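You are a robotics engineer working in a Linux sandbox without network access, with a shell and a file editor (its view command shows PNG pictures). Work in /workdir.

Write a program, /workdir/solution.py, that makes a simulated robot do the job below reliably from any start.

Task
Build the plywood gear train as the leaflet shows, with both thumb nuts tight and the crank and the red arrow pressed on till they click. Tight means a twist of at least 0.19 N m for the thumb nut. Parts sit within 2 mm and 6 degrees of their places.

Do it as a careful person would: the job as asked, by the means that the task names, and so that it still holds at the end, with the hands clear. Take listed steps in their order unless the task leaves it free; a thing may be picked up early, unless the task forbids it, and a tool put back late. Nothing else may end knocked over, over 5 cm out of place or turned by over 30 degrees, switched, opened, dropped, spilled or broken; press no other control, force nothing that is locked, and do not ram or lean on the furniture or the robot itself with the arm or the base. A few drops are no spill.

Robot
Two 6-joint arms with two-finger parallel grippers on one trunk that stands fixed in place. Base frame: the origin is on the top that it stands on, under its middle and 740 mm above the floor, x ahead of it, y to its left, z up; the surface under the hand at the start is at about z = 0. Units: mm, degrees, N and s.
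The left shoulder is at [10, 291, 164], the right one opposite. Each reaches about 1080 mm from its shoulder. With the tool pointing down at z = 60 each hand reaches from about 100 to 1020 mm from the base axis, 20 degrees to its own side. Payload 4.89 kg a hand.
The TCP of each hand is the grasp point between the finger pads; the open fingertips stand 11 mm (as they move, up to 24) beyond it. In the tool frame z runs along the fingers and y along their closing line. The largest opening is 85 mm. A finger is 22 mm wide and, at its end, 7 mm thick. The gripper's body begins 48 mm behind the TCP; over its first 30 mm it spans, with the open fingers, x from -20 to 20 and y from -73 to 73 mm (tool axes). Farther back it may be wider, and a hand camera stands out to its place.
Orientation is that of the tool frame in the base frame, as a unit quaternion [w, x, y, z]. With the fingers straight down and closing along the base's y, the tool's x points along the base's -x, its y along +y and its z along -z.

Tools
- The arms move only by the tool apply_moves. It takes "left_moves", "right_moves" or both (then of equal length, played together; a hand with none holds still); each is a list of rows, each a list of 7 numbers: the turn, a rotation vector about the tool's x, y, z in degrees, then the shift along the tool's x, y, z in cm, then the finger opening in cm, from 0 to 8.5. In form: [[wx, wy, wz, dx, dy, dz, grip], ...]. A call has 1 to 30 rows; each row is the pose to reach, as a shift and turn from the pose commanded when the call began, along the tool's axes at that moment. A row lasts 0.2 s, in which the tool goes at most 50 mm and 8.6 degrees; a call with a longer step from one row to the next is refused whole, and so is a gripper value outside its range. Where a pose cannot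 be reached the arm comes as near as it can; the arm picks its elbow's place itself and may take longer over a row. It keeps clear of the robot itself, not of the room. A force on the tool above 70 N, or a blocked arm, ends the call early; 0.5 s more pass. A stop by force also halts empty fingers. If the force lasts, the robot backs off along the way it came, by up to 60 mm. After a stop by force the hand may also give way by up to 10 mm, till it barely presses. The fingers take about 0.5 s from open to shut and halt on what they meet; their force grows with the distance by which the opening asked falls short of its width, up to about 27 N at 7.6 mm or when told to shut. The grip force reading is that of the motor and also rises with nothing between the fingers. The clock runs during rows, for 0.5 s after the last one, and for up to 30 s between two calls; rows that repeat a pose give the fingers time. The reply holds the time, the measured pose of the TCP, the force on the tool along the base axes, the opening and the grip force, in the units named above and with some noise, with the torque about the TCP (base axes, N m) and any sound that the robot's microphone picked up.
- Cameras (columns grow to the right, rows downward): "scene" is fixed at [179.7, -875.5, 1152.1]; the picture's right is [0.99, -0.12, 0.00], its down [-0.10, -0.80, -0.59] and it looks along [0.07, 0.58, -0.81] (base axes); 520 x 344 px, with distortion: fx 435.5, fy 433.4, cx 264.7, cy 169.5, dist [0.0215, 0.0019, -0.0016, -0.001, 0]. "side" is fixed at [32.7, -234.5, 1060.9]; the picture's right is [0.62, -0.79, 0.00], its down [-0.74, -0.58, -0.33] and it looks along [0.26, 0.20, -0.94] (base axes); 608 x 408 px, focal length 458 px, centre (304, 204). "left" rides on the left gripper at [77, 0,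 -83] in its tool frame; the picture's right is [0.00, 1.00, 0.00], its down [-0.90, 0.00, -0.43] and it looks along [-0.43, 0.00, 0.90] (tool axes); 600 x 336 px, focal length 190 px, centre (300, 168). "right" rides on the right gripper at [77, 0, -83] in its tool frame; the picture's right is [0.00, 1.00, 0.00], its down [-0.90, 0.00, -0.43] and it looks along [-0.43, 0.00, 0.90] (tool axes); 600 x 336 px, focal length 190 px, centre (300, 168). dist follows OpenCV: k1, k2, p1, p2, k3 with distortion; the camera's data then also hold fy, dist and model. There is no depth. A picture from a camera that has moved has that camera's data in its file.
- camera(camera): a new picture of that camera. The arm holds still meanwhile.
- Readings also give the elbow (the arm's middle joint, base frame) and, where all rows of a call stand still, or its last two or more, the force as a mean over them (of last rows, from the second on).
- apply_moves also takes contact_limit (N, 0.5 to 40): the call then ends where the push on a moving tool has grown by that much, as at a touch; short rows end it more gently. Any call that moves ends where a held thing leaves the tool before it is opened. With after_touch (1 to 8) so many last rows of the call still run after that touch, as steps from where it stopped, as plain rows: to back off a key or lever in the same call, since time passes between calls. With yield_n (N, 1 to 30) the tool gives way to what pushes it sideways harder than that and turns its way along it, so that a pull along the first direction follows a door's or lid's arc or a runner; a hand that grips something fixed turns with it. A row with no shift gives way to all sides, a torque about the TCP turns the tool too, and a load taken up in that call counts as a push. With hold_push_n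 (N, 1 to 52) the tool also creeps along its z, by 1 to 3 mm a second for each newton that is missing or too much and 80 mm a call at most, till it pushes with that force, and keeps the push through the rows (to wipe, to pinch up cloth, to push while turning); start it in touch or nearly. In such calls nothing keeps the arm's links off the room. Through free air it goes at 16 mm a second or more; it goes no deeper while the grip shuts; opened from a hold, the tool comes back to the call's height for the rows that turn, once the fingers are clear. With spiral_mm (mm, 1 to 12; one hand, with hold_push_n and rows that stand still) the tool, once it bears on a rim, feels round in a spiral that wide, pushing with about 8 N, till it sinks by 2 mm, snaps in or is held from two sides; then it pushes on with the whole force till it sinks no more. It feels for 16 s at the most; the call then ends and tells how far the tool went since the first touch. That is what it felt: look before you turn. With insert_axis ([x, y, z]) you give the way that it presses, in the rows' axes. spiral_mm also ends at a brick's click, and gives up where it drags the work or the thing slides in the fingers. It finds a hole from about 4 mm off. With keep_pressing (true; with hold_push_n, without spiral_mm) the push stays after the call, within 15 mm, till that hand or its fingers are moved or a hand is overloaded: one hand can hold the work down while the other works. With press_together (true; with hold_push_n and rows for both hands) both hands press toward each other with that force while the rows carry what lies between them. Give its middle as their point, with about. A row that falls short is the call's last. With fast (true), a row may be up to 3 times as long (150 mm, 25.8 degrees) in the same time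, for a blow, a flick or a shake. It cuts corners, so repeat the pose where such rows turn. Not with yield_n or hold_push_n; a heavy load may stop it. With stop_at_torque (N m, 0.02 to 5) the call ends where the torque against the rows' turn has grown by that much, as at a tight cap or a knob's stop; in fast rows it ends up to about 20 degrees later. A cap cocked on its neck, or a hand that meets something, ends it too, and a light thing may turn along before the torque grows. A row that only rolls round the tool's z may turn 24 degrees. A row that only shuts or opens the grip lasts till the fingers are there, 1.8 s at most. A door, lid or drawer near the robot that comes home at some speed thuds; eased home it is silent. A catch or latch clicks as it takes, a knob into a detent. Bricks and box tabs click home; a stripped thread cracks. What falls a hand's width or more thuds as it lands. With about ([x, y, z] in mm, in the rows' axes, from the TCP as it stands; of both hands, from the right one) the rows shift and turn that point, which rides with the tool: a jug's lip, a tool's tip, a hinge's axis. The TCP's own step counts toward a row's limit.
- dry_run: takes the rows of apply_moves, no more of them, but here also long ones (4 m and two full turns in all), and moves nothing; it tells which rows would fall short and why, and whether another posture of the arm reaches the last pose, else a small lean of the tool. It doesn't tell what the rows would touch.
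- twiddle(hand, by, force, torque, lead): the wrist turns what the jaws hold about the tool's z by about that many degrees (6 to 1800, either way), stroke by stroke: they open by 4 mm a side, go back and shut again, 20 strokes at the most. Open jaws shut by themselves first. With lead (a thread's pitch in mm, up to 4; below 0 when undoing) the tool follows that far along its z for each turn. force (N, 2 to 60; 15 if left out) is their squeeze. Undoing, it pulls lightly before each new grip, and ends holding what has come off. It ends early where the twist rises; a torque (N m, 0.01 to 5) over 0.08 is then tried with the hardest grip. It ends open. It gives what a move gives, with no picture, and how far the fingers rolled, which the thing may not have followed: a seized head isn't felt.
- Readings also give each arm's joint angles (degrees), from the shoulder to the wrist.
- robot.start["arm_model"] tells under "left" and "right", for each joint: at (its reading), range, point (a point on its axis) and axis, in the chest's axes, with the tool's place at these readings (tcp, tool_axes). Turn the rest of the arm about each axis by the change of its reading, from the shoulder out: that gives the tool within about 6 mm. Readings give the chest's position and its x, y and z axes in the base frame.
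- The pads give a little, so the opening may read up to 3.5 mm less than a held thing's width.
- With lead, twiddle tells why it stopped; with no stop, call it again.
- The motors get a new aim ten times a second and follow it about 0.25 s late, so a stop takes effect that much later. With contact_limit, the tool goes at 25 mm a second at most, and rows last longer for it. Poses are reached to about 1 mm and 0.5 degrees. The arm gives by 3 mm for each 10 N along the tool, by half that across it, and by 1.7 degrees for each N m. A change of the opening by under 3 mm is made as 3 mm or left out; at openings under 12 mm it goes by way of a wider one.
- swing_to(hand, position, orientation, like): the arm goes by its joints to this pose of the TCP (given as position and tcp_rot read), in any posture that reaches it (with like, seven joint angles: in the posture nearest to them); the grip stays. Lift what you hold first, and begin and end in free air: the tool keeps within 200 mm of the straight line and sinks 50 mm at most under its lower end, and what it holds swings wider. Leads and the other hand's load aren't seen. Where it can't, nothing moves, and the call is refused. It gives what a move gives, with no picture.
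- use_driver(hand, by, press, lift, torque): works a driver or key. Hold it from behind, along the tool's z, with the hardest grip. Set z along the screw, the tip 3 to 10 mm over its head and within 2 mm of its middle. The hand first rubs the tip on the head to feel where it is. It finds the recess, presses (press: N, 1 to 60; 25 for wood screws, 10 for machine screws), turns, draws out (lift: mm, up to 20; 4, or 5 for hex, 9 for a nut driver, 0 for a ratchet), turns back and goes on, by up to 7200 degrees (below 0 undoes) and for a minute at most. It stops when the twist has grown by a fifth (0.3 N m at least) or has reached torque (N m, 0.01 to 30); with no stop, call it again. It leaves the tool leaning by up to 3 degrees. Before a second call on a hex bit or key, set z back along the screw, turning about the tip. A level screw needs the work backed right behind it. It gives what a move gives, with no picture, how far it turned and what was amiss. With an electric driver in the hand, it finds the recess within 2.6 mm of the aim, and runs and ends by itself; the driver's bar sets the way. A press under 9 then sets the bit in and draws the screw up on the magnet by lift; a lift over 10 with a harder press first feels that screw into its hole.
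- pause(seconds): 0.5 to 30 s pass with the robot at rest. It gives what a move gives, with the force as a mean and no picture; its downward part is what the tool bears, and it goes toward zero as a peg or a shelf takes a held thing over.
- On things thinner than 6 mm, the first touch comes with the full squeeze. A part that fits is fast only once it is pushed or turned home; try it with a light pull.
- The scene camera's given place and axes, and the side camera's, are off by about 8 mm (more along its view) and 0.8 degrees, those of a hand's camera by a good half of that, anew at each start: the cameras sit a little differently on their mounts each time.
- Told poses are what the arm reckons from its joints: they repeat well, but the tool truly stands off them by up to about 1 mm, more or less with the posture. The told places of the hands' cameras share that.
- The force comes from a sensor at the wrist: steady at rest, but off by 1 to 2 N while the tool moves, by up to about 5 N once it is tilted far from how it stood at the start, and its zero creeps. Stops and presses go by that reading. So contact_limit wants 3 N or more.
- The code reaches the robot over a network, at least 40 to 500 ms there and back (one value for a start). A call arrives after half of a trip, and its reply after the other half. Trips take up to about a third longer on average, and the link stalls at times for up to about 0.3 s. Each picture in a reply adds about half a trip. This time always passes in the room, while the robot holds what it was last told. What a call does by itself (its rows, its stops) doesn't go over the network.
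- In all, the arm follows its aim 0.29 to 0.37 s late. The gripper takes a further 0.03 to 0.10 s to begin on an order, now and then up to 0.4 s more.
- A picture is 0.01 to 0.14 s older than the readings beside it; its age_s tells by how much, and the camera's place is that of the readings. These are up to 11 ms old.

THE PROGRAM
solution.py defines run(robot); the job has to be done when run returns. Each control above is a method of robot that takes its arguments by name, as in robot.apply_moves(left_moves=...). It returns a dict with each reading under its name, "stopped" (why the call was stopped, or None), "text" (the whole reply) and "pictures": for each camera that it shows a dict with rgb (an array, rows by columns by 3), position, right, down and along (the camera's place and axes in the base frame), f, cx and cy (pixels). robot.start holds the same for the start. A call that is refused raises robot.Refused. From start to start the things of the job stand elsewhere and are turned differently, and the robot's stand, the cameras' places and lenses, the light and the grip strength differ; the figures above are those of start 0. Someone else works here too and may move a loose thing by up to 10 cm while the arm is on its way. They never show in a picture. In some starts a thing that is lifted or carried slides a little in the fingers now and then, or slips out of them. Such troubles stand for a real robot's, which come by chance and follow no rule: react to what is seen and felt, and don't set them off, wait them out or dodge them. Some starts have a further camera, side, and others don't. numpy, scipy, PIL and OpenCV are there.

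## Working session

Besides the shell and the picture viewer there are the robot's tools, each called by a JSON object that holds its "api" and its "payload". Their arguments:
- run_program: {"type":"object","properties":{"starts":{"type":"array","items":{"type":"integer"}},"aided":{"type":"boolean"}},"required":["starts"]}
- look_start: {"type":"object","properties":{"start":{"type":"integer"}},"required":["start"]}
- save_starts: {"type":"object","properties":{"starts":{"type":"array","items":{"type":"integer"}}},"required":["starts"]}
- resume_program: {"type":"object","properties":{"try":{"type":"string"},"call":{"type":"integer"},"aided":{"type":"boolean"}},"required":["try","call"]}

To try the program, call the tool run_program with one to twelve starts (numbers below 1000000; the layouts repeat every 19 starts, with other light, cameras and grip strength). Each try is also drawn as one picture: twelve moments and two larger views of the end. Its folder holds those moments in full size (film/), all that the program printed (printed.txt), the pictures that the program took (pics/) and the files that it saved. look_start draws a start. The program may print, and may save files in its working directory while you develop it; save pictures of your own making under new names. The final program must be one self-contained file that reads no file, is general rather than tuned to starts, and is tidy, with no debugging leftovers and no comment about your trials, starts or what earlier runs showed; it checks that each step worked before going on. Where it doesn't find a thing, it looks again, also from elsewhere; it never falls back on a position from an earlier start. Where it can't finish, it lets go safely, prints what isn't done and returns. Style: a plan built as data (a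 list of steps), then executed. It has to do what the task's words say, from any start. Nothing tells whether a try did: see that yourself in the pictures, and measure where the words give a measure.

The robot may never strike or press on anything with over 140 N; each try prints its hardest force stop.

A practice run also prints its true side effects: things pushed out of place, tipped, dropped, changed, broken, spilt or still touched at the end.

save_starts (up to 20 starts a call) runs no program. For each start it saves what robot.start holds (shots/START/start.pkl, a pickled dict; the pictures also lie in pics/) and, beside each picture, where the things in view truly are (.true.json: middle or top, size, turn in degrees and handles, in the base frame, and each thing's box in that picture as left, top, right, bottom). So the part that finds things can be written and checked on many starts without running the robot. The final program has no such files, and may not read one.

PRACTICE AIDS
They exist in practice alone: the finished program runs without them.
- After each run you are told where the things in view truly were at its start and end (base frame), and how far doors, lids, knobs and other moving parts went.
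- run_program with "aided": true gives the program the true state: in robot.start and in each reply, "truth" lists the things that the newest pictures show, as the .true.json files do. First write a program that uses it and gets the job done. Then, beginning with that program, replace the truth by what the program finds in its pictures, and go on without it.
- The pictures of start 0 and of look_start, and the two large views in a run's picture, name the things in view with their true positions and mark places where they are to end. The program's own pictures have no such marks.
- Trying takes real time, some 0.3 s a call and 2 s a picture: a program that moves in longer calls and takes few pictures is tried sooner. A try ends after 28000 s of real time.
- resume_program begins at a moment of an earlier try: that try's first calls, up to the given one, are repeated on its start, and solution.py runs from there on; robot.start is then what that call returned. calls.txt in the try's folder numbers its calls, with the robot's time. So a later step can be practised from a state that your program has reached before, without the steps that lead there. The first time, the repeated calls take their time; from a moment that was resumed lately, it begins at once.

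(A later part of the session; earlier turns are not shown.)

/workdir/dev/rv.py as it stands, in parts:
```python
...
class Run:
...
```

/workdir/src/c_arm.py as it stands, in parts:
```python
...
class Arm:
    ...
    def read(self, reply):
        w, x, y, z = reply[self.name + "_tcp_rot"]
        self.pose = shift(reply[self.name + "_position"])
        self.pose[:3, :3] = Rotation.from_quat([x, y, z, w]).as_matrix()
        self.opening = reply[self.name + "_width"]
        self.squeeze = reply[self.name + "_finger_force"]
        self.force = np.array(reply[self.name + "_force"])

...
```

```bash
cd /workdir && cat src/h_skills.py src/i_plan.py dev/spy.py dev/mk.py dev/log.sh dev/rv.py dev/data.py
```

```text
# ----------------------------------------------------------------------------
# Taking parts and fitting them.
# ----------------------------------------------------------------------------

HOVER = 108.0       # a load stays above this until the base has been seen again
TOUCH = 4.0         # N
TIGHT = 0.25        # N m
THREAD = 1.0        # mm a turn


@dataclass(eq=False)
class Step:
    """A part and its seat: along the base, how high, and at what height it meets its pin."""
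    kind: Kind
    where: str
    x: float
    z: float
    entry: float
    fasten: object

    def __str__(self):
        return f"the {self.kind.name} {self.where}"


class Builder(Planner):

    def take(self, part, move, views):
        arm, kind, upward = move.arm, part.kind, self.on_base(part)
        self.park(self.other(arm))
        self.set_grip(arm, move.opening)
        self.travel(arm, backed(part.pose @ move.grasp, APPROACH, upward))
        view, solids = self.picture(arm), self.solids(part)
        spread = FLAT if off_level(part.pose) < 4 else FREE
        pose, support = fit(kind, part.pose, [view], solids, spread)
        if support < 0.2 or norm(apply(pose, kind.middle) - part.middle) > 3:
            raise Trouble(f"the {kind.name} has moved")
        part.pose, _ = fit(kind, pose, [view, view, *views], solids, spread, (1.5, 1, 1))
        tool = part.pose @ move.grasp
        self.feel(arm, tool, 6, backed(tool, APPROACH - 10, upward))
        if norm(arm.pose[:3, 3] - tool[:3, 3]) < 2.5:
            self.set_grip(arm, 0)
            if -4.5 < arm.opening - kind.width < 2.5:
                arm.load, arm.hold = part, inverse(arm.pose) @ part.pose
                arm.hold[1, 3] = inverse(move.grasp)[1, 3]
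            elif arm.opening > 2:
                self.set_grip(arm, move.opening)
        self.glide(arm, backed(tool, APPROACH, upward))
        if not arm.load:
            raise Trouble(f"the fingers did not close on the {kind.name} as they should")
        self.check_grip(arm)

    def check_grip(self, arm):
        if arm.opening < arm.load.kind.width / 2:
            part, arm.load = arm.load, None
            raise Trouble(f"the {part.kind.name} slipped out of the fingers")

    def see_load(self, arm, view):
        """Finds how the load lies in the hand."""
        self.check_grip(arm)
        kind, pose = arm.load.kind, view.tool @ arm.hold
        axes = view.tool @ shift(apply(arm.hold, kind.middle))
        pose, support = fit(kind, pose, [view], (), (3, 1, 0.3, 0.3, 1, 3), (3, 2, 1.5, 1, 1), axes)
        arm.load.pose, arm.hold = pose, inverse(view.tool) @ pose
        return support

    def let_go(self, arm):
        part = arm.load
        part.pose = arm.pose @ arm.hold
        self.set_grip(arm, part.kind.width + RELEASE)
        arm.load = None
        self.glide(arm, backed(arm.aim, APPROACH, True))

    def set_down(self, arm, goal):
        self.travel(arm, backed(goal @ inverse(arm.hold), APPROACH, True))
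        self.see_load(arm, self.picture(arm))
        tool = goal @ inverse(arm.hold)
        self.glide(arm, backed(tool, 25, True))
        self.feel(arm, backed(tool, -3, True), TOUCH)
        self.let_go(arm)

    def fetch(self, step):
        """Takes a part for the step so that it can be put on its seat. Returns the move."""
        for _ in range(4):
            seat = self.base.pose @ shift(step.x, 0, step.z)
            loose = self.loose(step.kind) or [self.hunt(step.kind)]
            part = min(loose, key=lambda thing: norm(thing.middle - seat[:3, 3]))
            views = self.study(part)
            move, direct = self.choose_move(part, seat, step.kind is NUT)
            self.take(part, move, views)
            if direct:
                return move
            self.set_down(move.arm, move.goal)
        raise Trouble(f"the {step.kind.name} can't be taken the right way")

    def height(self, arm):
        """How high the load's underside is."""
        return apply(arm.pose @ arm.hold, arm.load.kind.middle)[2] - arm.load.kind.middle[2]

    def over(self, arm, step, seat, z):
        """The tool's pose with the load over its seat at that height."""
        return shift(0, 0, z - step.z) @ self.base.pose @ seat @ inverse(arm.hold)

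    def line_up(self, arm):
        view = self.picture(arm)
        self.see_load(arm, view)
        if self.refit_base([view], [arm.load]) < 0.25:
            raise Trouble("the base is not where it was")
        return view

    def enter(self, arm, step, seat):
        """Gets the load's bore over its pin."""
        met = self.feel(arm, self.over(arm, step, seat, step.entry - 6), 10, self.over(arm, step, seat, step.entry + 3))
        if met and self.height(arm) > step.entry - 2.5:
            self.play(arm, [arm.aim] * 3, hold_push_n=8, spiral_mm=4, insert_axis=list(map(float, -arm.pose[2, :3])))

    def slide_on(self, arm, step, seat):
        self.enter(arm, step, seat)
        for spin in (0, 1.5, -1.5, 3, -3, 4.5, -4.5):
            turned = about((arm.aim @ arm.hold)[:3, 3], wrap(spin + yaw_of(self.base.pose @ seat) - yaw_of(arm.aim @ arm.hold)) * Z) @ arm.aim
            self.feel(arm, backed(turned, step.z - 2 - self.height(arm), True), 6, turned)
            above = self.height(arm) - step.z
            if above < 1.5:
                return self.let_go(arm)
            self.glide(arm, backed(arm.aim, 2, True))
            self.line_up(arm)
        raise Trouble(f"the {step.kind.name} does not go down")

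    def screw_on(self, arm, step, seat):
        self.feel(arm, self.over(arm, step, seat, step.z), TOUCH)
        for _ in range(8):
            reply = self.call("twiddle", hand=arm.name, by=720, torque=TIGHT, lead=THREAD)
            arm.aim, arm.grip = arm.pose, arm.opening
            self.picture(arm)
            if reply["stopped"] or self.height(arm) < step.z - 0.5:
                break
        self.let_go(arm)

    def press_on(self, arm, step, seat):
        self.feel(arm, self.over(arm, step, seat, step.z - 1), TOUCH)
        for push in (10, 20, 30, 40, 50):
            reply = self.play(arm, [arm.aim] * 6, hold_push_n=push)
            if "click" in reply["text"]:
                break
        self.let_go(arm)

    def carry_out(self, step):
        for _ in range(4):
            try:
                return self.attempt(step)
            except Trouble as trouble:
                last = trouble
                if any(arm.load for arm in self.arms):
                    raise
        raise last

    def attempt(self, step):
        move = self.fetch(step)
        arm, part = move.arm, move.arm.load
        seat = inverse(self.base.pose) @ move.goal
        self.travel(arm, self.over(arm, step, seat, HOVER))
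        self.line_up(arm)
        self.feel(arm, self.over(arm, step, seat, step.entry + 6), TOUCH, self.over(arm, step, seat, HOVER - 3))
        self.line_up(arm)
        step.fasten(self, arm, step, seat)
        self.fitted[step] = part
        part.pose = self.base.pose @ seat
        view = self.picture(arm)
        self.refit_base([view])
        part.pose, support = fit(part.kind, part.pose, [view], self.solids(part), (0.1, 0.1, 10, 0.1, 0.1, 10))
        return support


# ----------------------------------------------------------------------------
# The plan, in the leaflet's order.
# ----------------------------------------------------------------------------

PLAN = [
    Step(SHORT_SPACER, "on the third axle", AXLES[2], WASHER_TOP, AXLE_TOPS[2], Builder.slide_on),
    Step(TALL_SPACER, "on the fourth axle", AXLES[3], WASHER_TOP, AXLE_TOPS[3], Builder.slide_on),
    Step(PINION, "on the first axle", AXLES[0], WASHER_TOP, AXLE_TOPS[0], Builder.slide_on),
    Step(DOUBLE_GEAR, "on the second axle", AXLES[1], WASHER_TOP, AXLE_TOPS[1], Builder.slide_on),
    Step(DOUBLE_GEAR, "on the third axle", AXLES[2], WASHER_TOP + 9, AXLE_TOPS[2], Builder.slide_on),
    Step(OUTPUT_GEAR, "on the fourth axle", AXLES[3], WASHER_TOP + 18, AXLE_TOPS[3], Builder.slide_on),
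    Step(SLEEVE, "on the first post", POSTS[0], PLATE_TOP, POST_TOP, Builder.slide_on),
    Step(SLEEVE, "on the second post", POSTS[1], PLATE_TOP, POST_TOP, Builder.slide_on),
    Step(BRIDGE, "on the sleeves", 0, BRIDGE_SEAT, SQUARE_TOP, Builder.slide_on),
    Step(NUT, "tight on the first post", POSTS[0], NUT_SEAT, POST_TOP, Builder.screw_on),
    Step(NUT, "tight on the second post", POSTS[1], NUT_SEAT, POST_TOP, Builder.screw_on),
    Step(CRANK, "on the drive pinion", AXLES[0], SHOULDER, SQUARE_TOP, Builder.press_on),
    Step(ARROW, "on the output gear", AXLES[3], SHOULDER, SQUARE_TOP, Builder.press_on),
]


def run(robot):
    builder = Builder(robot)
    builder.survey()
    for step in PLAN:
        builder.carry_out(step)
    for arm in builder.arms:
        builder.park(arm)
# ---- development harness: logs calls, views and beliefs; can resume at a step
import sys,pickle,time,traceback,base64,zlib
np.set_printoptions(precision=2,suppress=True,linewidth=200)
RESUME=None
#RESUME#
class Spy:
    def __init__(s,robot):
        s.robot=robot; s.start=robot.start; s.Refused=robot.Refused; s.n=0; s.truth=[]; s.views=[]; s.states={}; s.clock=0; s.last=robot.start
    def __getattr__(s,name):
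        def f(**k):
            s.n+=1
            try: r=getattr(s.robot,name)(**k)
            except s.Refused as e: print('  #%d %s REFUSED %s'%(s.n,name,e)); raise
            if r.get('truth') is not None and name=='camera': s.truth=r['truth']
            if 'clock' in r and name!='camera': s.clock=r['clock']
            h='left' if 'left_moves' in k or k.get('hand')=='left' else 'right'
            o={a:b for a,b in k.items() if not a.endswith('_moves')}
            extra=' | '.join(l for l in r.get('text','').split('\n') if l and not l.split(':')[0].replace('left_','').replace('right_','') in('clock','position','tcp_rot','force','wrist_torque','width','finger_force','joint angles','elbow','chest position','chest axes','truth','mean force','head pan, tilt') and 'joints allow' not in l)
            if name not in('camera','pause'):
                if h+'_position' in r: print('  #%d %.0fs %s %s%s %s p%s %s w%.1f %s'%(s.n,s.clock,name.replace('apply_moves',''),h[0],len(k.get(h+'_moves',[])),' '.join('%s=%s'%(a[:7],np.round(b,2) if not isinstance(b,str) else b) for a,b in o.items()),np.array(r[h+'_position']),'F%s T%s'%(np.array(r[h+'_force']),np.array(r[h+'_wrist_torque'])) if extra else '',r[h+'_width'],extra[:520]))
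                else: print('  #%d %s %s'%(s.n,name,extra[:200]))
            elif 'sound' in extra: print('  #%d %s'%(s.n,extra[:200]))
            return r
        return f
ALLKINDS={k.name:k for k in(BASE,LEAFLET,GEAR_BOARD,BRIDGE_BOARD,*KIT)}
NAMES={'base':'gear train base','gear board':'gear parts board','bridge board':'bridge parts board','leaflet':'gear train leaflet'}
def vs_truth(spy,kind,pose):
    T=[t for t in spy.truth if t['name']==NAMES.get(kind.name,kind.name)]
    c=apply(pose,kind.middle); txt='%s c%s yaw %.1f tilt %.1f'%(kind.name,c,yaw_of(pose),tilt_of(pose))
    if T:
        t=min(T,key=lambda t:norm(c-t['centre'])); txt+=' ~err%s yaw %.0f tilt %.0f'%(np.round(c-t['centre'],1),t['yaw'],t['tilt'])
    return txt
def state_of(b):
    return dict(things=[(t.kind.name,t.pose.copy()) for t in b.things],fitted={PLAN.index(s):b.things.index(t) for s,t in b.fitted.items() if t in b.things},left=b.left,
        arms=[dict(mount=a.mount.copy(),cast=a.cast,home=a.home.copy(),pose=a.pose.copy(),opening=a.opening,grip=a.grip,hold=a.hold.copy(),load=b.things.index(a.load) if a.load in b.things else None) for a in b.arms])
def restore(b,st):
    b.things=[Thing(ALLKINDS[n],np.array(p)) for n,p in st['things']]; b.base=b.things[0] if b.things else None; b.left=st['left']; b.walls=[box(-500,900,b.left,b.left+50,0,1500)]
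    b.fitted={PLAN[i]:b.things[j] for i,j in st['fitted'].items()}
    for a,d in zip(b.arms,st['arms']):
        a.mount,a.cast,a.home,a.grip,a.hold=d['mount'],d['cast'],d['home'],d['grip'],d['hold']; a.load=None if d['load'] is None else b.things[d['load']]
def wrap_method(cls,name,before=None,after=None):
    old=getattr(cls,name)
    def new(self,*a,**k):
        ctx=before(self,*a,**k) if before else None
        if ctx=='skip': return
        try: r=old(self,*a,**k)
        except Trouble as e:
            if name in('carry_out','attempt','survey'): print('TROUBLE in',name,':',e)
            raise
        if after: after(self,r,ctx,*a,**k)
        return r
    setattr(cls,name,new)
def hook():
    def pic(b,v,_,arm):
        v.n=b.robot.n; b.robot.views.append(dict(n=v.n,cam=arm.name,tool=v.tool,state=state_of(b),truth=b.robot.truth,tag=[f.name for f in traceback.extract_stack() if f.name not in('new','pic','picture','<module>','run')][-4:],f=v.f,centre=v.centre))
    wrap_method(Bench,'picture',after=pic)
    def pre_survey(b):
        if RESUME: restore(b,RESUME['state']); return 'skip'
    def surveyed(b,r,_):
        print('wall',b.left,[(a.name,(inverse(CAMERA_MOUNT)@a.mount)[:3,3],turn_of(inverse(CAMERA_MOUNT)@a.mount)) for a in b.arms])
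        b.robot.truth=[t for v in b.robot.views for t in v['truth']]
        for t in b.things: print(' found',vs_truth(b.robot,t.kind,t.pose))
    wrap_method(Bench,'survey',pre_survey,surveyed)
    def pre_step(b,step):
        i=PLAN.index(step)
        if RESUME and i<RESUME['step']: return 'skip'
        if STOP is not None and i>=STOP: return 'skip'
        print('=== step',i,step,'call',b.robot.n,'clock',b.robot.clock); b.robot.states.setdefault(i,dict(step=i,call=b.robot.n,state=state_of(b))); sys.stdout.flush()
    def post_step(b,r,_,step):
        t=b.fitted[step]; l=inverse(b.base.pose)@t.pose
        print(' done',r,'local',apply(l,t.kind.middle)-t.kind.middle-(step.x,0,step.z),'spin %.1f'%wrap(yaw_of(l),t.kind.period or 1),vs_truth(b.robot,t.kind,t.pose))
    wrap_method(Builder,'carry_out',pre_step,post_step); wrap_method(Builder,'attempt')
    wrap_method(Bench,'spot',after=lambda b,r,_,t,*a:print(' spot',b.robot.n,r,vs_truth(b.robot,t.kind,t.pose)))
    wrap_method(Planner,'choose_move',after=lambda b,r,_,t,*a:print(' move',r[0].arm.name,'direct' if r[1] else 'interim','lean %.0f/%.0f worth %.2f open %.0f'%(lean_of(t.pose@r[0].grasp),lean_of(r[0].goal@r[0].grasp),r[0].worth,r[0].opening),'goal',r[0].goal[:3,3],'tilt %.0f'%tilt_of(r[0].goal)))
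    def seen(b,r,old,arm,view,*a,**k):
        c=arm.load.kind.middle; print(' load',b.robot.n,'sup',np.round(r,2),'d',apply(arm.hold,c)-apply(old,c),turn_of(arm.hold@inverse(old)),vs_truth(b.robot,arm.load.kind,arm.load.pose))
    wrap_method(Builder,'see_load',lambda b,arm,*a,**k:[arm.hold.copy()],lambda b,r,o,*a,**k:seen(b,r,o[0],*a,**k))
    wrap_method(Bench,'refit_base',lambda b,*a:[b.base.pose.copy()],lambda b,r,o,*a:print(' base sup %.2f'%r,'d',(b.base.pose-o[0])[:2,3],'%.2f'%wrap(yaw_of(b.base.pose)-yaw_of(o[0])),vs_truth(b.robot,BASE,b.base.pose)[-40:]))
    wrap_method(Rig,'feel',after=lambda b,r,_,arm,goal,*a,**k:print('   felt',r,'miss',(arm.pose-goal)[:3,3],turn_of(inverse(goal)@arm.pose),'h %.2f'%b.height(arm) if arm.load else ''))
STOP=None
#STOP#
_run=run
def run(robot):
    out=sys.stdout; sys.stdout=open('log.txt','w'); spy=Spy(robot); hook(); t0=time.process_time()
    if RESUME: spy.n=RESUME['call']
    try: _run(spy)
    except Exception as e: traceback.print_exc(file=sys.stdout); print('EXC',repr(e),file=out)
    finally:
        print('END clock',spy.clock,'cpu %.0f'%(time.process_time()-t0)); sys.stdout.flush()
        pickle.dump(dict(views=spy.views,states=spy.states),open('spy.pkl','wb'))
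        lines=[l.strip() for l in open('log.txt')]
        print([l for l in lines if l.startswith('=== step')][-1:],[l for l in lines if l.startswith(('TROUBLE','END','Not done'))],file=out)
# mk.py [run_dir step] [stop=N] [extra.py]: builds a dev solution with the spy
import sys,pickle,base64,zlib
sys.path.insert(0,'/workdir/dev')
from build import build
a=sys.argv[1:]; spy=open('/workdir/dev/spy.py').read(); extra=''
for x in list(a):
    if x.startswith('stop='): spy=spy.replace('#STOP#','STOP='+x[5:]); a.remove(x)
    if x.endswith('.py'): extra+=open(x).read(); a.remove(x)
if a:
    st=pickle.load(open('/workdir/runs/%s/spy.pkl'%a[0],'rb'))['states'][int(a[1])]
    spy=spy.replace('#RESUME#','RESUME=pickle.loads(zlib.decompress(base64.b64decode(%r)))'%base64.b64encode(zlib.compress(pickle.dumps(st))))
    print('resume',a[0],'call',st['call'])
open('/workdir/solution.py','w').write(build()+'\n'+extra+'\n'+spy)
#!/bin/sh
# log.sh run [from-pattern] : the log without plain moves
sed -n "/${2:-^wall\|^===}/,\$p" /workdir/runs/$1/log.txt | grep -v '^  #.* w[0-9.]* $' | grep -v '^  File\|^    [a-z~^]\|^ *[~^]*$' | sed 's/; the commanded pose now lies on the row.s line, as far along as the tool got//; s/the force on the tool changed by as much as was asked/TOUCH/; s/; the commanded pose is now the measured one//' | cut -c1-${3:-420}
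# reload the views of a run
exec(open('/workdir/dev/data.py').read())
ALLKINDS={k.name:k for k in(BASE,LEAFLET,GEAR_BOARD,BRIDGE_BOARD,*KIT)}
class Stub:
    class Refused(Exception): pass
    def __init__(s,n): s.start=pickle.load(open(f'/workdir/shots/{n%19}/start.pkl','rb'))
class Run:
    def __init__(s,name):
        s.name=name; s.dir='/workdir/runs/'+name; s.d=pickle.load(open(s.dir+'/spy.pkl','rb')); s.meta={m['n']:m for m in s.d['views']}; s.stub=Stub(int(name.split('start')[1]))
        s.files=sorted(f for f in glob.glob(s.dir+'/pics/*.png') if ('left' in f or 'right' in f) and not os.path.basename(f).startswith('000'))
        s.files.sort(key=lambda f:int(os.path.basename(f).split('_')[0])); s.files=dict(zip(s.meta,s.files[-len(s.meta):]))
    def bench(s,n):
        st=s.meta[n]['state']; b=Builder(s.stub)
        b.things=[Thing(ALLKINDS[k],np.array(p)) for k,p in st['things']]; b.base=b.things[0] if b.things else None; b.left=st['left']; b.walls=[box(-500,900,b.left,b.left+50,0,1500)]
        b.fitted={PLAN[i]:b.things[j] for i,j in st['fitted'].items()}
        for a,d in zip(b.arms,st['arms']):
            a.mount,a.cast,a.home,a.grip,a.hold,a.pose,a.opening=d['mount'],d['cast'],d['home'],d['grip'],d['hold'],d['pose'],d['opening']; a.aim=a.pose; a.load=None if d['load'] is None else b.things[d['load']]
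        return b
    def view(s,n,b=None):
        m=s.meta[n]; c=s.bench(n); arm=c.arms[m['cam']=='right']; cam=m['tool']@CAMERA_MOUNT
        p=dict(rgb=cv2.imread(s.files[n])[...,::-1].copy(),right=cam[:3,0],down=cam[:3,1],along=cam[:3,2],position=cam[:3,3],f=m['f'],cx=m['centre'][0]+.5,cy=m['centre'][1]+.5)
        v=View(p,arm,c.other(arm)); v.n=n; v.truth=m['truth']; v.tag=m['tag']; v.b=c
        if b: v.arm=b.arms[m['cam']=='right']
        return v
    def near(s,v,kind,place):
        return min((t for t in v.b.things if t.kind is kind),key=lambda t:norm(t.middle[:2]-place[:2]))
def zoom(v,centre,items=(),k=6,size=240,stretch=False):
    u=v.project(np.array(centre,float)[None])[0]; M=np.array([[k,0,size/2-k*u[0]],[0,k,size/2-k*u[1]]],float)
    im=cv2.warpAffine(v.rgb[...,::-1].copy(),M,(size,size),flags=cv2.INTER_CUBIC)
    if stretch: im=cv2.normalize(im,None,0,255,cv2.NORM_MINMAX)
    for kind,p in items:
        pts,_,off,tr=v.compare(kind,p,[],1)
        if len(pts):
            for q,w in zip(v.project(pts),tr): cv2.circle(im,tuple(np.round(M@[*q,1]).astype(int).tolist()),1,(255,0,255) if w>.2 else (255,255,0),-1)
    return im
import pickle,glob,sys,os,time
sys.path.insert(0,'/workdir/dev')
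from build import build
exec(build())
from truths import truth
KINDS={k.name:k for k in(BASE,SHORT_SPACER,TALL_SPACER,SLEEVE,NUT,PINION,OUTPUT_GEAR,DOUBLE_GEAR,BRIDGE,CRANK,ARROW)}
KINDS.update({'gear train base':BASE,'gear parts board':GEAR_BOARD,'bridge parts board':BRIDGE_BOARD,'gear train leaflet':LEAFLET})
RUNS={int(r.split('start')[1]):r for r in sorted(glob.glob('/workdir/runs/00[78]_start*')) if os.path.exists(r+'/shots.pkl') and os.path.getsize(r+'/shots.pkl')>3e6}
def load(s):
    st=pickle.load(open(f'/workdir/shots/{s%19}/start.pkl','rb')); A={n:Arm(n,st) for n in('left','right')}
    V=[]
    for p in pickle.load(open(RUNS[s]+'/shots.pkl','rb')):
        a=A[p['cam']]; o=A['left' if p['cam']=='right' else 'right']; a.pose=p['tool']; o.pose=p['other']; v=View(p,a,o); v.tag=p['tag']; V.append(v)
    T=truth(s%19)
    for t in pickle.load(open(RUNS[s]+'/parts.pkl','rb')).values():
        if not any(t['name']==u['name'] and norm(np.array(t['centre'])-u['centre'])<4 for u in T): T.append(t)
    return A,V,T
def true_pose(t):
    k=KINDS[t['name']]
    if k is LEAFLET: return flat(*t['centre'][:2],0,t['yaw'])@shift(0,-96.5,0)
    if k in(GEAR_BOARD,BRIDGE_BOARD,BASE): return flat(*t['centre'][:2],0,t['yaw'])
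    if t['tilt'] not in(0,180): return None
    p=flat(*t['centre'][:2],t['foot_top_z'][0]+k.height/2,t['yaw'])@turn([t['tilt'],0,0])@shift(-k.middle)
    return p
def overlay(v,items,k=3,pad=14,crop=True):
    im=cv2.resize(v.rgb[...,::-1].copy(),None,fx=k,fy=k,interpolation=cv2.INTER_CUBIC); U=[]
    for kind,pose in items:
        pts,_,off,tr=v.compare(kind,pose,[],1)
        if not len(pts): continue
        uv=v.project(pts); U.append(uv)
        for p,w in zip(uv,tr): cv2.circle(im,tuple(np.round((p+.5)*k-.5).astype(int).tolist()),1 if k>1 else 0,(255,0,255) if w>.2 else (255,255,0),-1)
    if crop and U:
        U=np.vstack(U); a=np.maximum(U.min(0)-pad,0)*k; b=(U.max(0)+pad)*k; im=im[int(a[1]):int(b[1]),int(a[0]):int(b[0])]
    return im
def sheet(ims,n,w,h,labels=None):
    out=[]
    for i,im in enumerate(ims):
        k=min(w/im.shape[1],h/im.shape[0]); im=cv2.resize(im,None,fx=k,fy=k,interpolation=cv2.INTER_AREA if k<1 else cv2.INTER_CUBIC)[:h,:w]
        t=np.zeros((h,w,3),'u1'); t[:im.shape[0],:im.shape[1]]=im if im.ndim==3 else im[...,None]
        if labels: cv2.putText(t,str(labels[i]),(2,12),0,.42,(0,255,255),1)
        out.append(t)
    while len(out)%n: out.append(out[0]*0)
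    return np.vstack([np.hstack(out[i:i+n]) for i in range(0,len(out),n)])
def calibrated(s):
    A,V,T=load(s); b=true_pose([t for t in T if 'base' in t['name']][0]); out={}
    for n,a in A.items():
        vs=[v for v in V if v.arm is a and v.tag in('base',)]
        if vs: out[n]=calibrate(a,b,vs,[])
    return A,V,T,out
def prepared(s):
    A,V,T=load(s); b=true_pose([t for t in T if 'base' in t['name']][0]); ok=[]
    for n,a in A.items():
        a.cast=colour_cast([v for v in V if v.arm is a][0])
        vs=[v for v in V if v.arm is a and v.tag in('base','low')]
        if vs: calibrate(a,b,vs,[]); ok.append(a)
    return A,[v for v in V if v.arm in ok],T
```

```bash
cd /workdir && dev/log.sh 011_start23 "=== step 9" 380; ls runs/011_start23 runs/011_start23/film; cat runs/011_start23/printed.txt | tail -5
```

```text
=== step 9 the thumb nut tight on the first post call 309 clock 532.9
 spot 312 True thumb nut c[ 199.77 -172.12    5.94] yaw -175.7 tilt 0.0 ~err[-0.2 -0.1 -0.1] yaw 50 tilt 0
 move right direct lean 0/1 worth 1.56 open 42 goal [331.12 258.14  61.81] tilt 0
   felt False miss [ 0.56 -0.29  0.53] [-0.   -0.    0.08] 
 load 322 sup 0.39 d [ 0.35 -0.15 -0.05] [-0.   -0.43  0.02] thumb nut c[330.59 258.38 113.6 ] yaw 87.7 tilt 0.2 ~err[ 0.6 -0.6 -0.4] yaw -47 tilt 0
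 base sup 0.56 d [ 0.31 -0.06] -0.00  0.0 ~err[-0.3  0.2 -0.1] yaw -92 tilt 0
   felt False miss [-0.88  0.35 -0.49] [ 0.12 -0.27 -0.21] h 79.40
 load 325 sup 0.35 d [-0.09 -0.01 -0.  ] [ 0.   -0.35 -0.02] thumb nut c[330.61 258.78  85.5 ] yaw 87.7 tilt 0.5 ~err[-0.4 -0.2 -0.5] yaw -47 tilt 0
 base sup 0.55 d [-0.2   0.09] -0.01  0.0 ~err[-0.4  0.3 -0.2] yaw -92 tilt 0
  #326 561s  r5 contact=4.0 p[330.9 258.4  94.6] F[0.3 0.1 0.8] T[-0.04 -0.03 -0.01] w25.2 stopped in row 5 (right hand): TOUCH
   felt True miss [-0.31 -0.22  5.63] [-0.03  0.02 -0.24] h 67.40
  #327 604s twiddle r0 hand=right by=720 torque=0.25 lead=1.0 p[331.  258.6  92.2] F[ 0.1 -0.2  0.2] T[ 0.01  0.02 -0.03] w38.4 fingers rolled: 720.0 | strokes: 5
  #330 655s twiddle r0 hand=right by=720 torque=0.25 lead=1.0 p[330.7 258.4  90.7] F[ 0.1 -0.1  0.2] T[-0.02  0.04 -0.02] w38.4 fingers rolled: 720.0 | strokes: 5
  #333 707s twiddle r0 hand=right by=720 torque=0.25 lead=1.0 p[330.2 258.2  88.4] F[ 0.1 -0.4  0.1] T[ 0.04  0.04 -0.04] w38.4 fingers rolled: 720.0 | strokes: 5
 base sup 0.57 d [-0.46  0.12] 0.40  0.0 ~err[ 0.1  0.4 -0. ] yaw -92 tilt 0
 done 0.3631573264699875 local [-1.07  0.02  2.35] spin 0.1 thumb nut c[330.09 258.85  70.33] yaw 87.1 tilt 0.0 ~err[0.1 0.8 2.3] yaw -46 tilt 0
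=== step 10 the thumb nut tight on the second post call 339 clock 711.9
 spot 342 True thumb nut c[ 321.76 -327.17    5.96] yaw -126.1 tilt 0.0 ~err[-0.2 -0.2 -0. ] yaw -65 tilt 0
 move right direct lean 0/2 worth 1.85 open 42 goal [322.17  34.15  61.95] tilt 0
   felt False miss [ 1.55 -0.38  0.46] [ 0.1   0.05 -0.34] 
 load 352 sup 0.4 d [-0.17 -0.21  0.06] [-0.    0.42  0.01] thumb nut c[322.28  33.63 113.46] yaw -92.1 tilt 0.4 ~err[-0.7 -0.4 -0.5] yaw -31 tilt 0
 base sup 0.55 d [-0.44 -0.13] -0.08  0.0 ~err[-0.3  0.3 -0.1] yaw -92 tilt 0
   felt False miss [ 0.31  0.06 -0.66] [-0.24 -0.1  -0.08] h 78.97
 load 355 sup 0.35 d [-0.26  0.    0.09] [-0.    0.24 -0.11] thumb nut c[322.03  32.5   84.98] yaw -92.0 tilt 0.3 ~err[ 0.  -0.5 -0. ] yaw -31 tilt 0
 base sup 0.55 d [-0.02  0.18] 0.10  0.1 ~err[-0.3  0.5 -0.2] yaw -92 tilt 0
  #356 739s  r5 contact=4.0 p[322.2  33.2  99.6] F[-0.7 -0.3 -0.2] T[ 0.1  -0.03 -0.02] w26.0 stopped in row 4 (right hand): TOUCH
   felt True miss [-0.02 -0.08 10.86] [-0.25  0.3  -0.11] h 72.28
  #357 788s twiddle r0 hand=right by=720 torque=0.25 lead=1.0 p[321.8  34.9  97.4] F[0.  0.4 0. ] T[-0.08  0.01 -0.03] w39.3 fingers rolled: 720.0 | strokes: 5
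  #360 841s twiddle r0 hand=right by=720 torque=0.25 lead=1.0 p[321.2  34.1  95.3] F[ 0.  -0.3  0. ] T[ 0.    0.   -0.04] w38.4 fingers rolled: 720.0 | strokes: 5
  #363 892s twiddle r0 hand=right by=720 torque=0.25 lead=1.0 p[320.5  34.1  92.9] F[0.1 0.1 0.1] T[-0.03  0.04 -0.03] w38.4 fingers rolled: 720.0 | strokes: 5
  #366 914s twiddle r0 hand=right by=720 torque=0.25 lead=1.0 p[320.1  34.6  93. ] F[-0.4  0.   0. ] T[-0.05 -0.05 -0.03] w38.4 fingers rolled: 8.0 | strokes: 2 | stopped: the twist at the wrist rose to the torque asked for
 base sup 0.60 d [-1.55 -0.97] -0.48  0.2 ~err[-0.8 -0.4 -0.2] yaw -93 tilt 0
 done 0.33525572782420854 local [8.17 0.81 8.16] spin 0.4 thumb nut c[319.32  29.24  76.63] yaw -91.1 tilt 0.3 ~err[-0.7 -4.8  8.6] yaw -38 tilt 0
=== step 11 the crank on the drive pinion call 372 clock 919.3
 spot 375 True crank c[ 291.54 -163.05   26.76] yaw -101.3 tilt 0.0 ~err[ 0.5 -0.  -0.2] yaw -103 tilt 0
 move right direct lean 0/5 worth 1.42 open 38 goal [327.2  211.64  79.6 ] tilt 0
   felt False miss [-0.25  0.28 -0.19] [ 0.26  0.06 -0.12] 
 load 385 sup 0.38 d [ 0.18 -0.35  0.04] [0.01 0.35 1.02] crank c[317.44 218.07 114.62] yaw -97.3 tilt 0.8 ~err[ 0.4  0.1 -0.4] yaw -97 tilt 1
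 base sup 0.53 d [0.87 0.31] -0.04  0.4 ~err[ 0.2 -0.  -0.3] yaw -93 tilt 0
   felt False miss [ 0.78  0.11 -0.77] [-0.16  0.19  0.02] h 95.09
 load 388 sup 0.4 d [-0.03  0.01  0.06] [0.01 0.16 0.14] crank c[318.65 220.07 105.88] yaw -93.0 tilt 0.3 ~err[ 0.7  0.1 -1.1] yaw -93 tilt 0
 base sup 0.51 d [-0.06  0.25] 0.07  0.8 ~err[ 0.3  0.4 -0.6] yaw -93 tilt 0
  #389 946s  r5 contact=4.0 p[329.5 221.2 117.4] F[ 0.3 -0.5  1. ] T[ 0.04  0.07 -0.03] w21.6 stopped in row 3 (right hand): TOUCH
   felt True miss [ 0.05 -3.75 13.31] [-0.15  0.47  0.33] h 90.71
TROUBLE in attempt : the right hand did not arrive (out of reach)
TROUBLE in attempt : the right hand did not arrive (out of reach)
 spot 401 True crank c[262.42 249.1   10.73] yaw -166.2 tilt 0.0 ~err[-0.6 -0.9 -0.3] yaw -167 tilt 0
 spot 404 True crank c[262.31 249.05  10.69] yaw -166.0 tilt 0.0 ~err[-0.7 -0.9 -0.3] yaw -167 tilt 0
 spot 407 True crank c[262.31 249.15  10.68] yaw -166.1 tilt 0.0 ~err[-0.7 -0.8 -0.3] yaw -167 tilt 0
 spot 410 True crank c[262.34 249.13  10.68] yaw -166.1 tilt 0.0 ~err[-0.7 -0.9 -0.3] yaw -167 tilt 0
 spot 413 True crank c[262.38 249.16  10.68] yaw -166.2 tilt 0.0 ~err[-0.6 -0.8 -0.3] yaw -167 tilt 0
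TROUBLE in attempt : neither hand can take the crank where it lies
 spot 416 True crank c[262.49 249.22  10.72] yaw -166.7 tilt 0.0 ~err[-0.5 -0.8 -0.3] yaw -167 tilt 0
TROUBLE in attempt : neither hand can take the crank where it lies
TROUBLE in carry_out : neither hand can take the crank where it lies
Traceback (most recent call last):
<run_path>.Trouble: neither hand can take the crank where it lies
END clock 988.5 cpu 8
runs/011_start23:
calls.txt
film
film.png
log.txt
pics
printed.txt
solution.py
spy.pkl

runs/011_start23/film:
00_250s.png
01_282s.png
02_313s.png
03_348s.png
04_390s.png
05_436s.png
06_488s.png
07_543s.png
08_655s.png
09_788s.png
10_892s.png
11_989s.png
EXC Trouble('neither hand can take the crank where it lies')
['=== step 11 the crank on the drive pinion call 372 clock 919.3'] ['TROUBLE in attempt : the right hand did not arrive (out of reach)', 'TROUBLE in attempt : the right hand did not arrive (out of reach)', 'TROUBLE in attempt : neither hand can take the crank where it lies', 'TROUBLE in attempt : neither hand can take the crank where it lies', 'TROUBLE in carry_out : neither hand can take the crank where it lies', 'END clock 988.5 cpu 8']
```

View /workdir/v/leaflet.png

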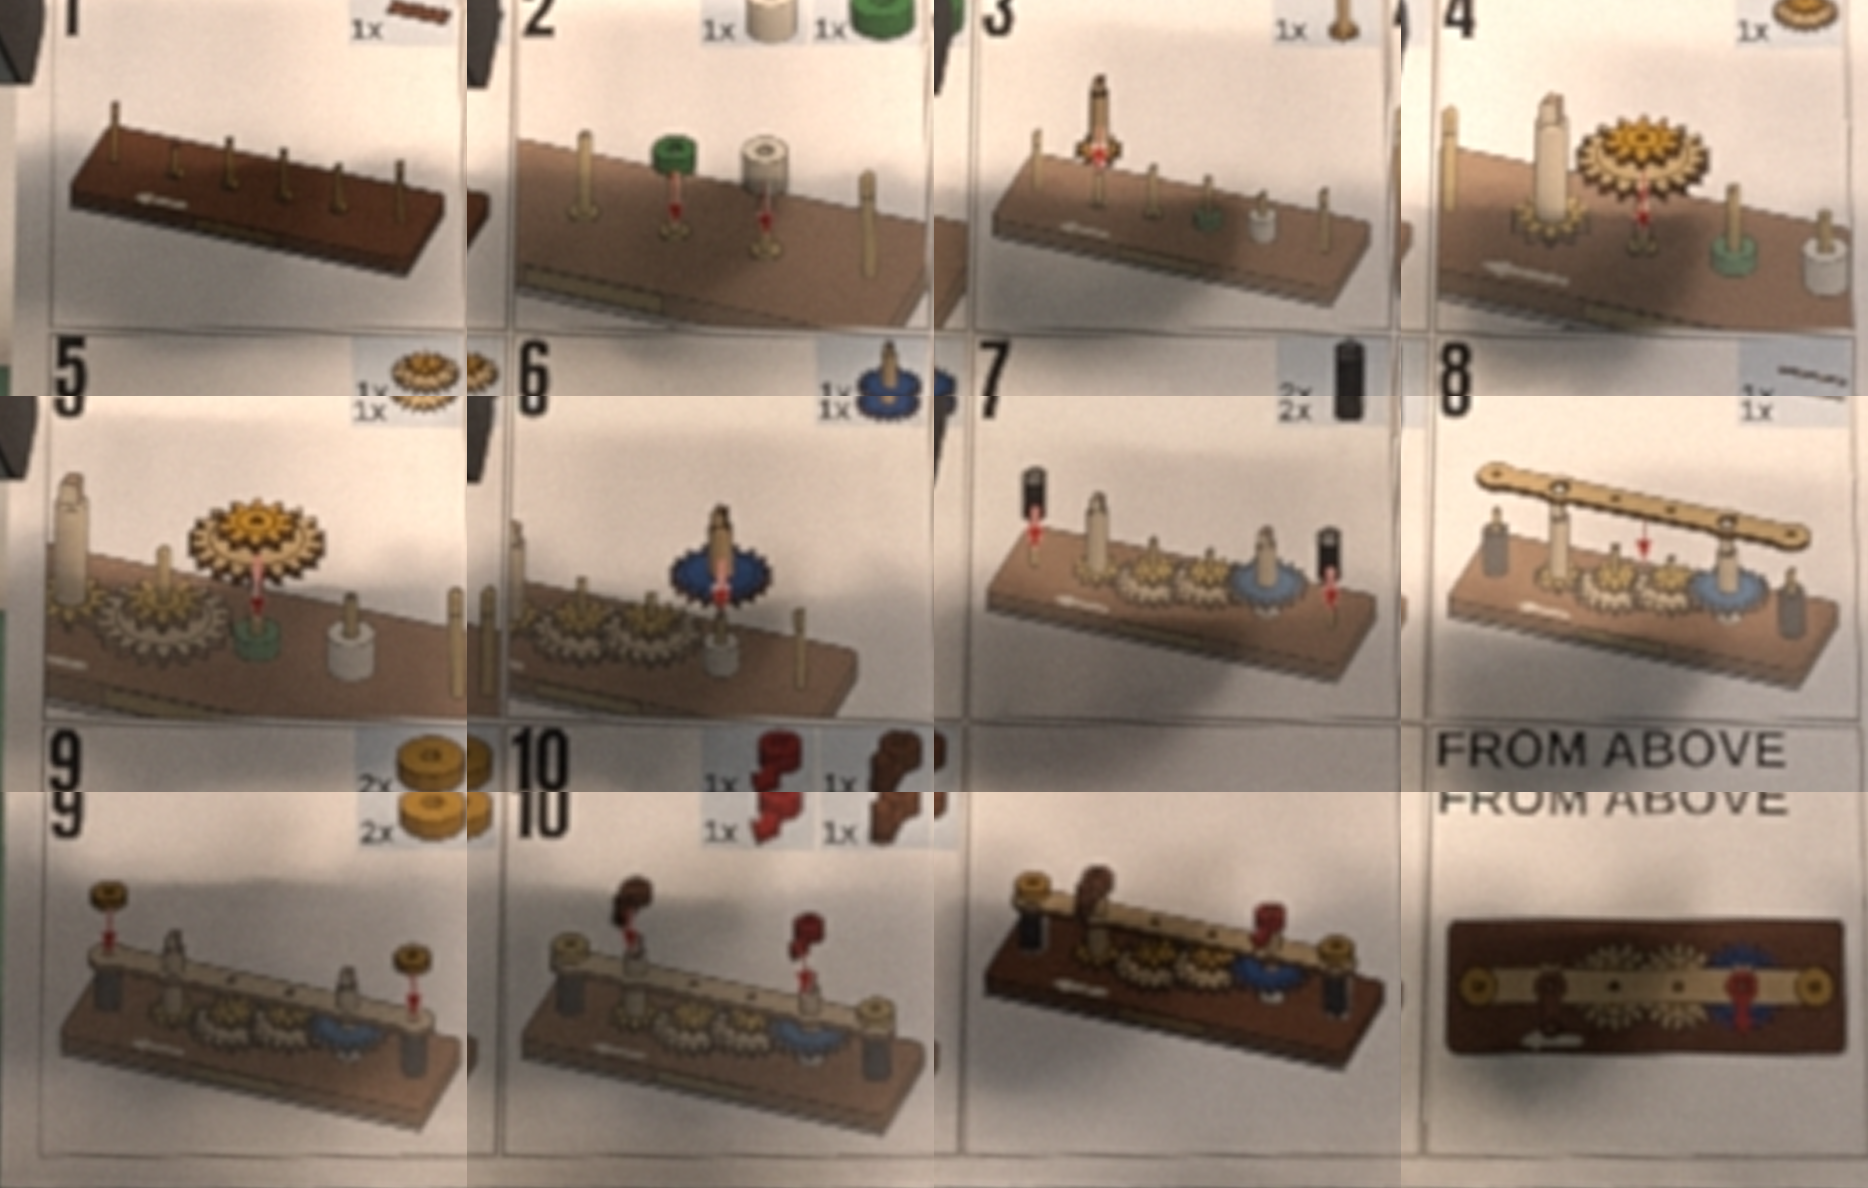

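```bash
cd /workdir && export OMP_NUM_THREADS=1 OPENBLAS_NUM_THREADS=1 && cat > /tmp/a.py <<'E'
exec(open('/workdir/dev/rv.py').read())
np.set_printoptions(precision=4,suppress=True)
r=Run('011_start23')
for n,m in r.meta.items():
    P=np.array(m['state']['things'][0][1]); print(n,m['tag'][-2:],np.linalg.svd(P[:3,:3])[1],np.linalg.svd(m['tool'][:3,:3])[1])
print([ (t['name'],t['yaw']) for t in r.meta[388]['truth']])
print(r.meta[388]['truth'][0])
E
python /tmp/a.py | tail -22; grep -n "#39[0-9]" runs/011_start23/log.txt | cut -c1-400
```

```text
339 ['carry_out', 'attempt'] [1.0021 0.9998 0.9974] [1.0002 1.     0.9999]
342 ['study', 'look_at'] [1.0041 0.9996 0.9948] [1.0001 1.     0.9999]
346 ['fetch', 'take'] [1.0041 0.9996 0.9948] [1.0001 1.     1.    ]
352 ['attempt', 'line_up'] [1.0041 0.9996 0.9948] [1.0001 1.0001 0.9999]
355 ['attempt', 'line_up'] [1.0082 0.9992 0.9897] [1.0001 1.     0.9999]
359 ['attempt', 'screw_on'] [1.0166 0.9984 0.9794] [1.0001 1.     0.9999]
362 ['attempt', 'screw_on'] [1.0166 0.9984 0.9794] [1.0001 1.     0.9999]
365 ['attempt', 'screw_on'] [1.0166 0.9984 0.9794] [1.0001 1.     0.9999]
368 ['attempt', 'screw_on'] [1.0166 0.9984 0.9794] [1.0001 1.     0.9999]
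372 ['carry_out', 'attempt'] [1.0166 0.9984 0.9794] [1.     1.     0.9999]
375 ['study', 'look_at'] [1.0334 0.9968 0.9593] [1.0001 1.     1.    ]
379 ['fetch', 'take'] [1.0334 0.9968 0.9593] [1.     1.     0.9999]
385 ['attempt', 'line_up'] [1.0334 0.9968 0.9593] [1. 1. 1.]
388 ['attempt', 'line_up'] [1.0679 0.9936 0.9203] [1.     1.     0.9999]
401 ['study', 'look_at'] [1.1404 0.9873 0.8469] [1.0001 1.     0.9999]
404 ['study', 'look_at'] [1.1404 0.9873 0.8469] [1.0001 1.     0.9999]
407 ['study', 'look_at'] [1.1404 0.9873 0.8469] [1.0001 1.     0.9999]
410 ['study', 'look_at'] [1.1404 0.9873 0.8469] [1.0001 1.     1.    ]
413 ['study', 'look_at'] [1.1404 0.9873 0.8469] [1.0001 1.     1.    ]
416 ['study', 'look_at'] [1.1404 0.9873 0.8469] [1.0001 1.0001 0.9999]
[('gear train base', -93.0), ('drive pinion', 87.0), ('double gear', -95.0), ('double gear', 87.0), ('output gear', -53.0), ('short spacer', 122.0), ('tall spacer', 65.0), ('pillar sleeve', -71.0), ('pillar sleeve', 108.0), ('bridge plate', -93.0), ('thumb nut', -38.0), ('thumb nut', -47.0), ('crank', -93.0), ('arrow', 163.0), ('gear parts board', -87.0), ('gear train leaflet', -94.0)]
{'name': 'gear train base', 'centre': [325.0, 146.0, 37.0], 'size': [266.0, 90.0, 74.0], 'yaw': -93.0, 'tilt': 0, 'foot_top_z': [0.0, 74.0]}
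123:  #390 948s  r6 hold_pu=10 p[329.8 221.5 117. ]  w21.6 
124:  #391 950s  r6 hold_pu=20 p[330.1 221.7 114.9]  w21.6 
125:  #392 952s  r6 hold_pu=30 p[330.3 221.8 114.8]  w21.6 
126:  #393 954s  r6 hold_pu=40 p[330.3 222.1 114.6]  w21.6 
127:  #394 955s  r6 hold_pu=50 p[330.4 222.2 114.5]  w21.6 
128:  #395 957s  r1  p[330.3 222.1 114.8]  w32.4 
129:  #396 959s  r4  p[330.5 221.5 179.2]  w32.4 
131:  #397 965s  r26  p[ 326.4 -600.2  250.1]  w32.4 
133:  #398 966s  r3  p[ 330.4 -500.1  259.8]  w32.4 
134:  #399 968s  l7  p[342.2 232.7 216.6]  w24.4 
```

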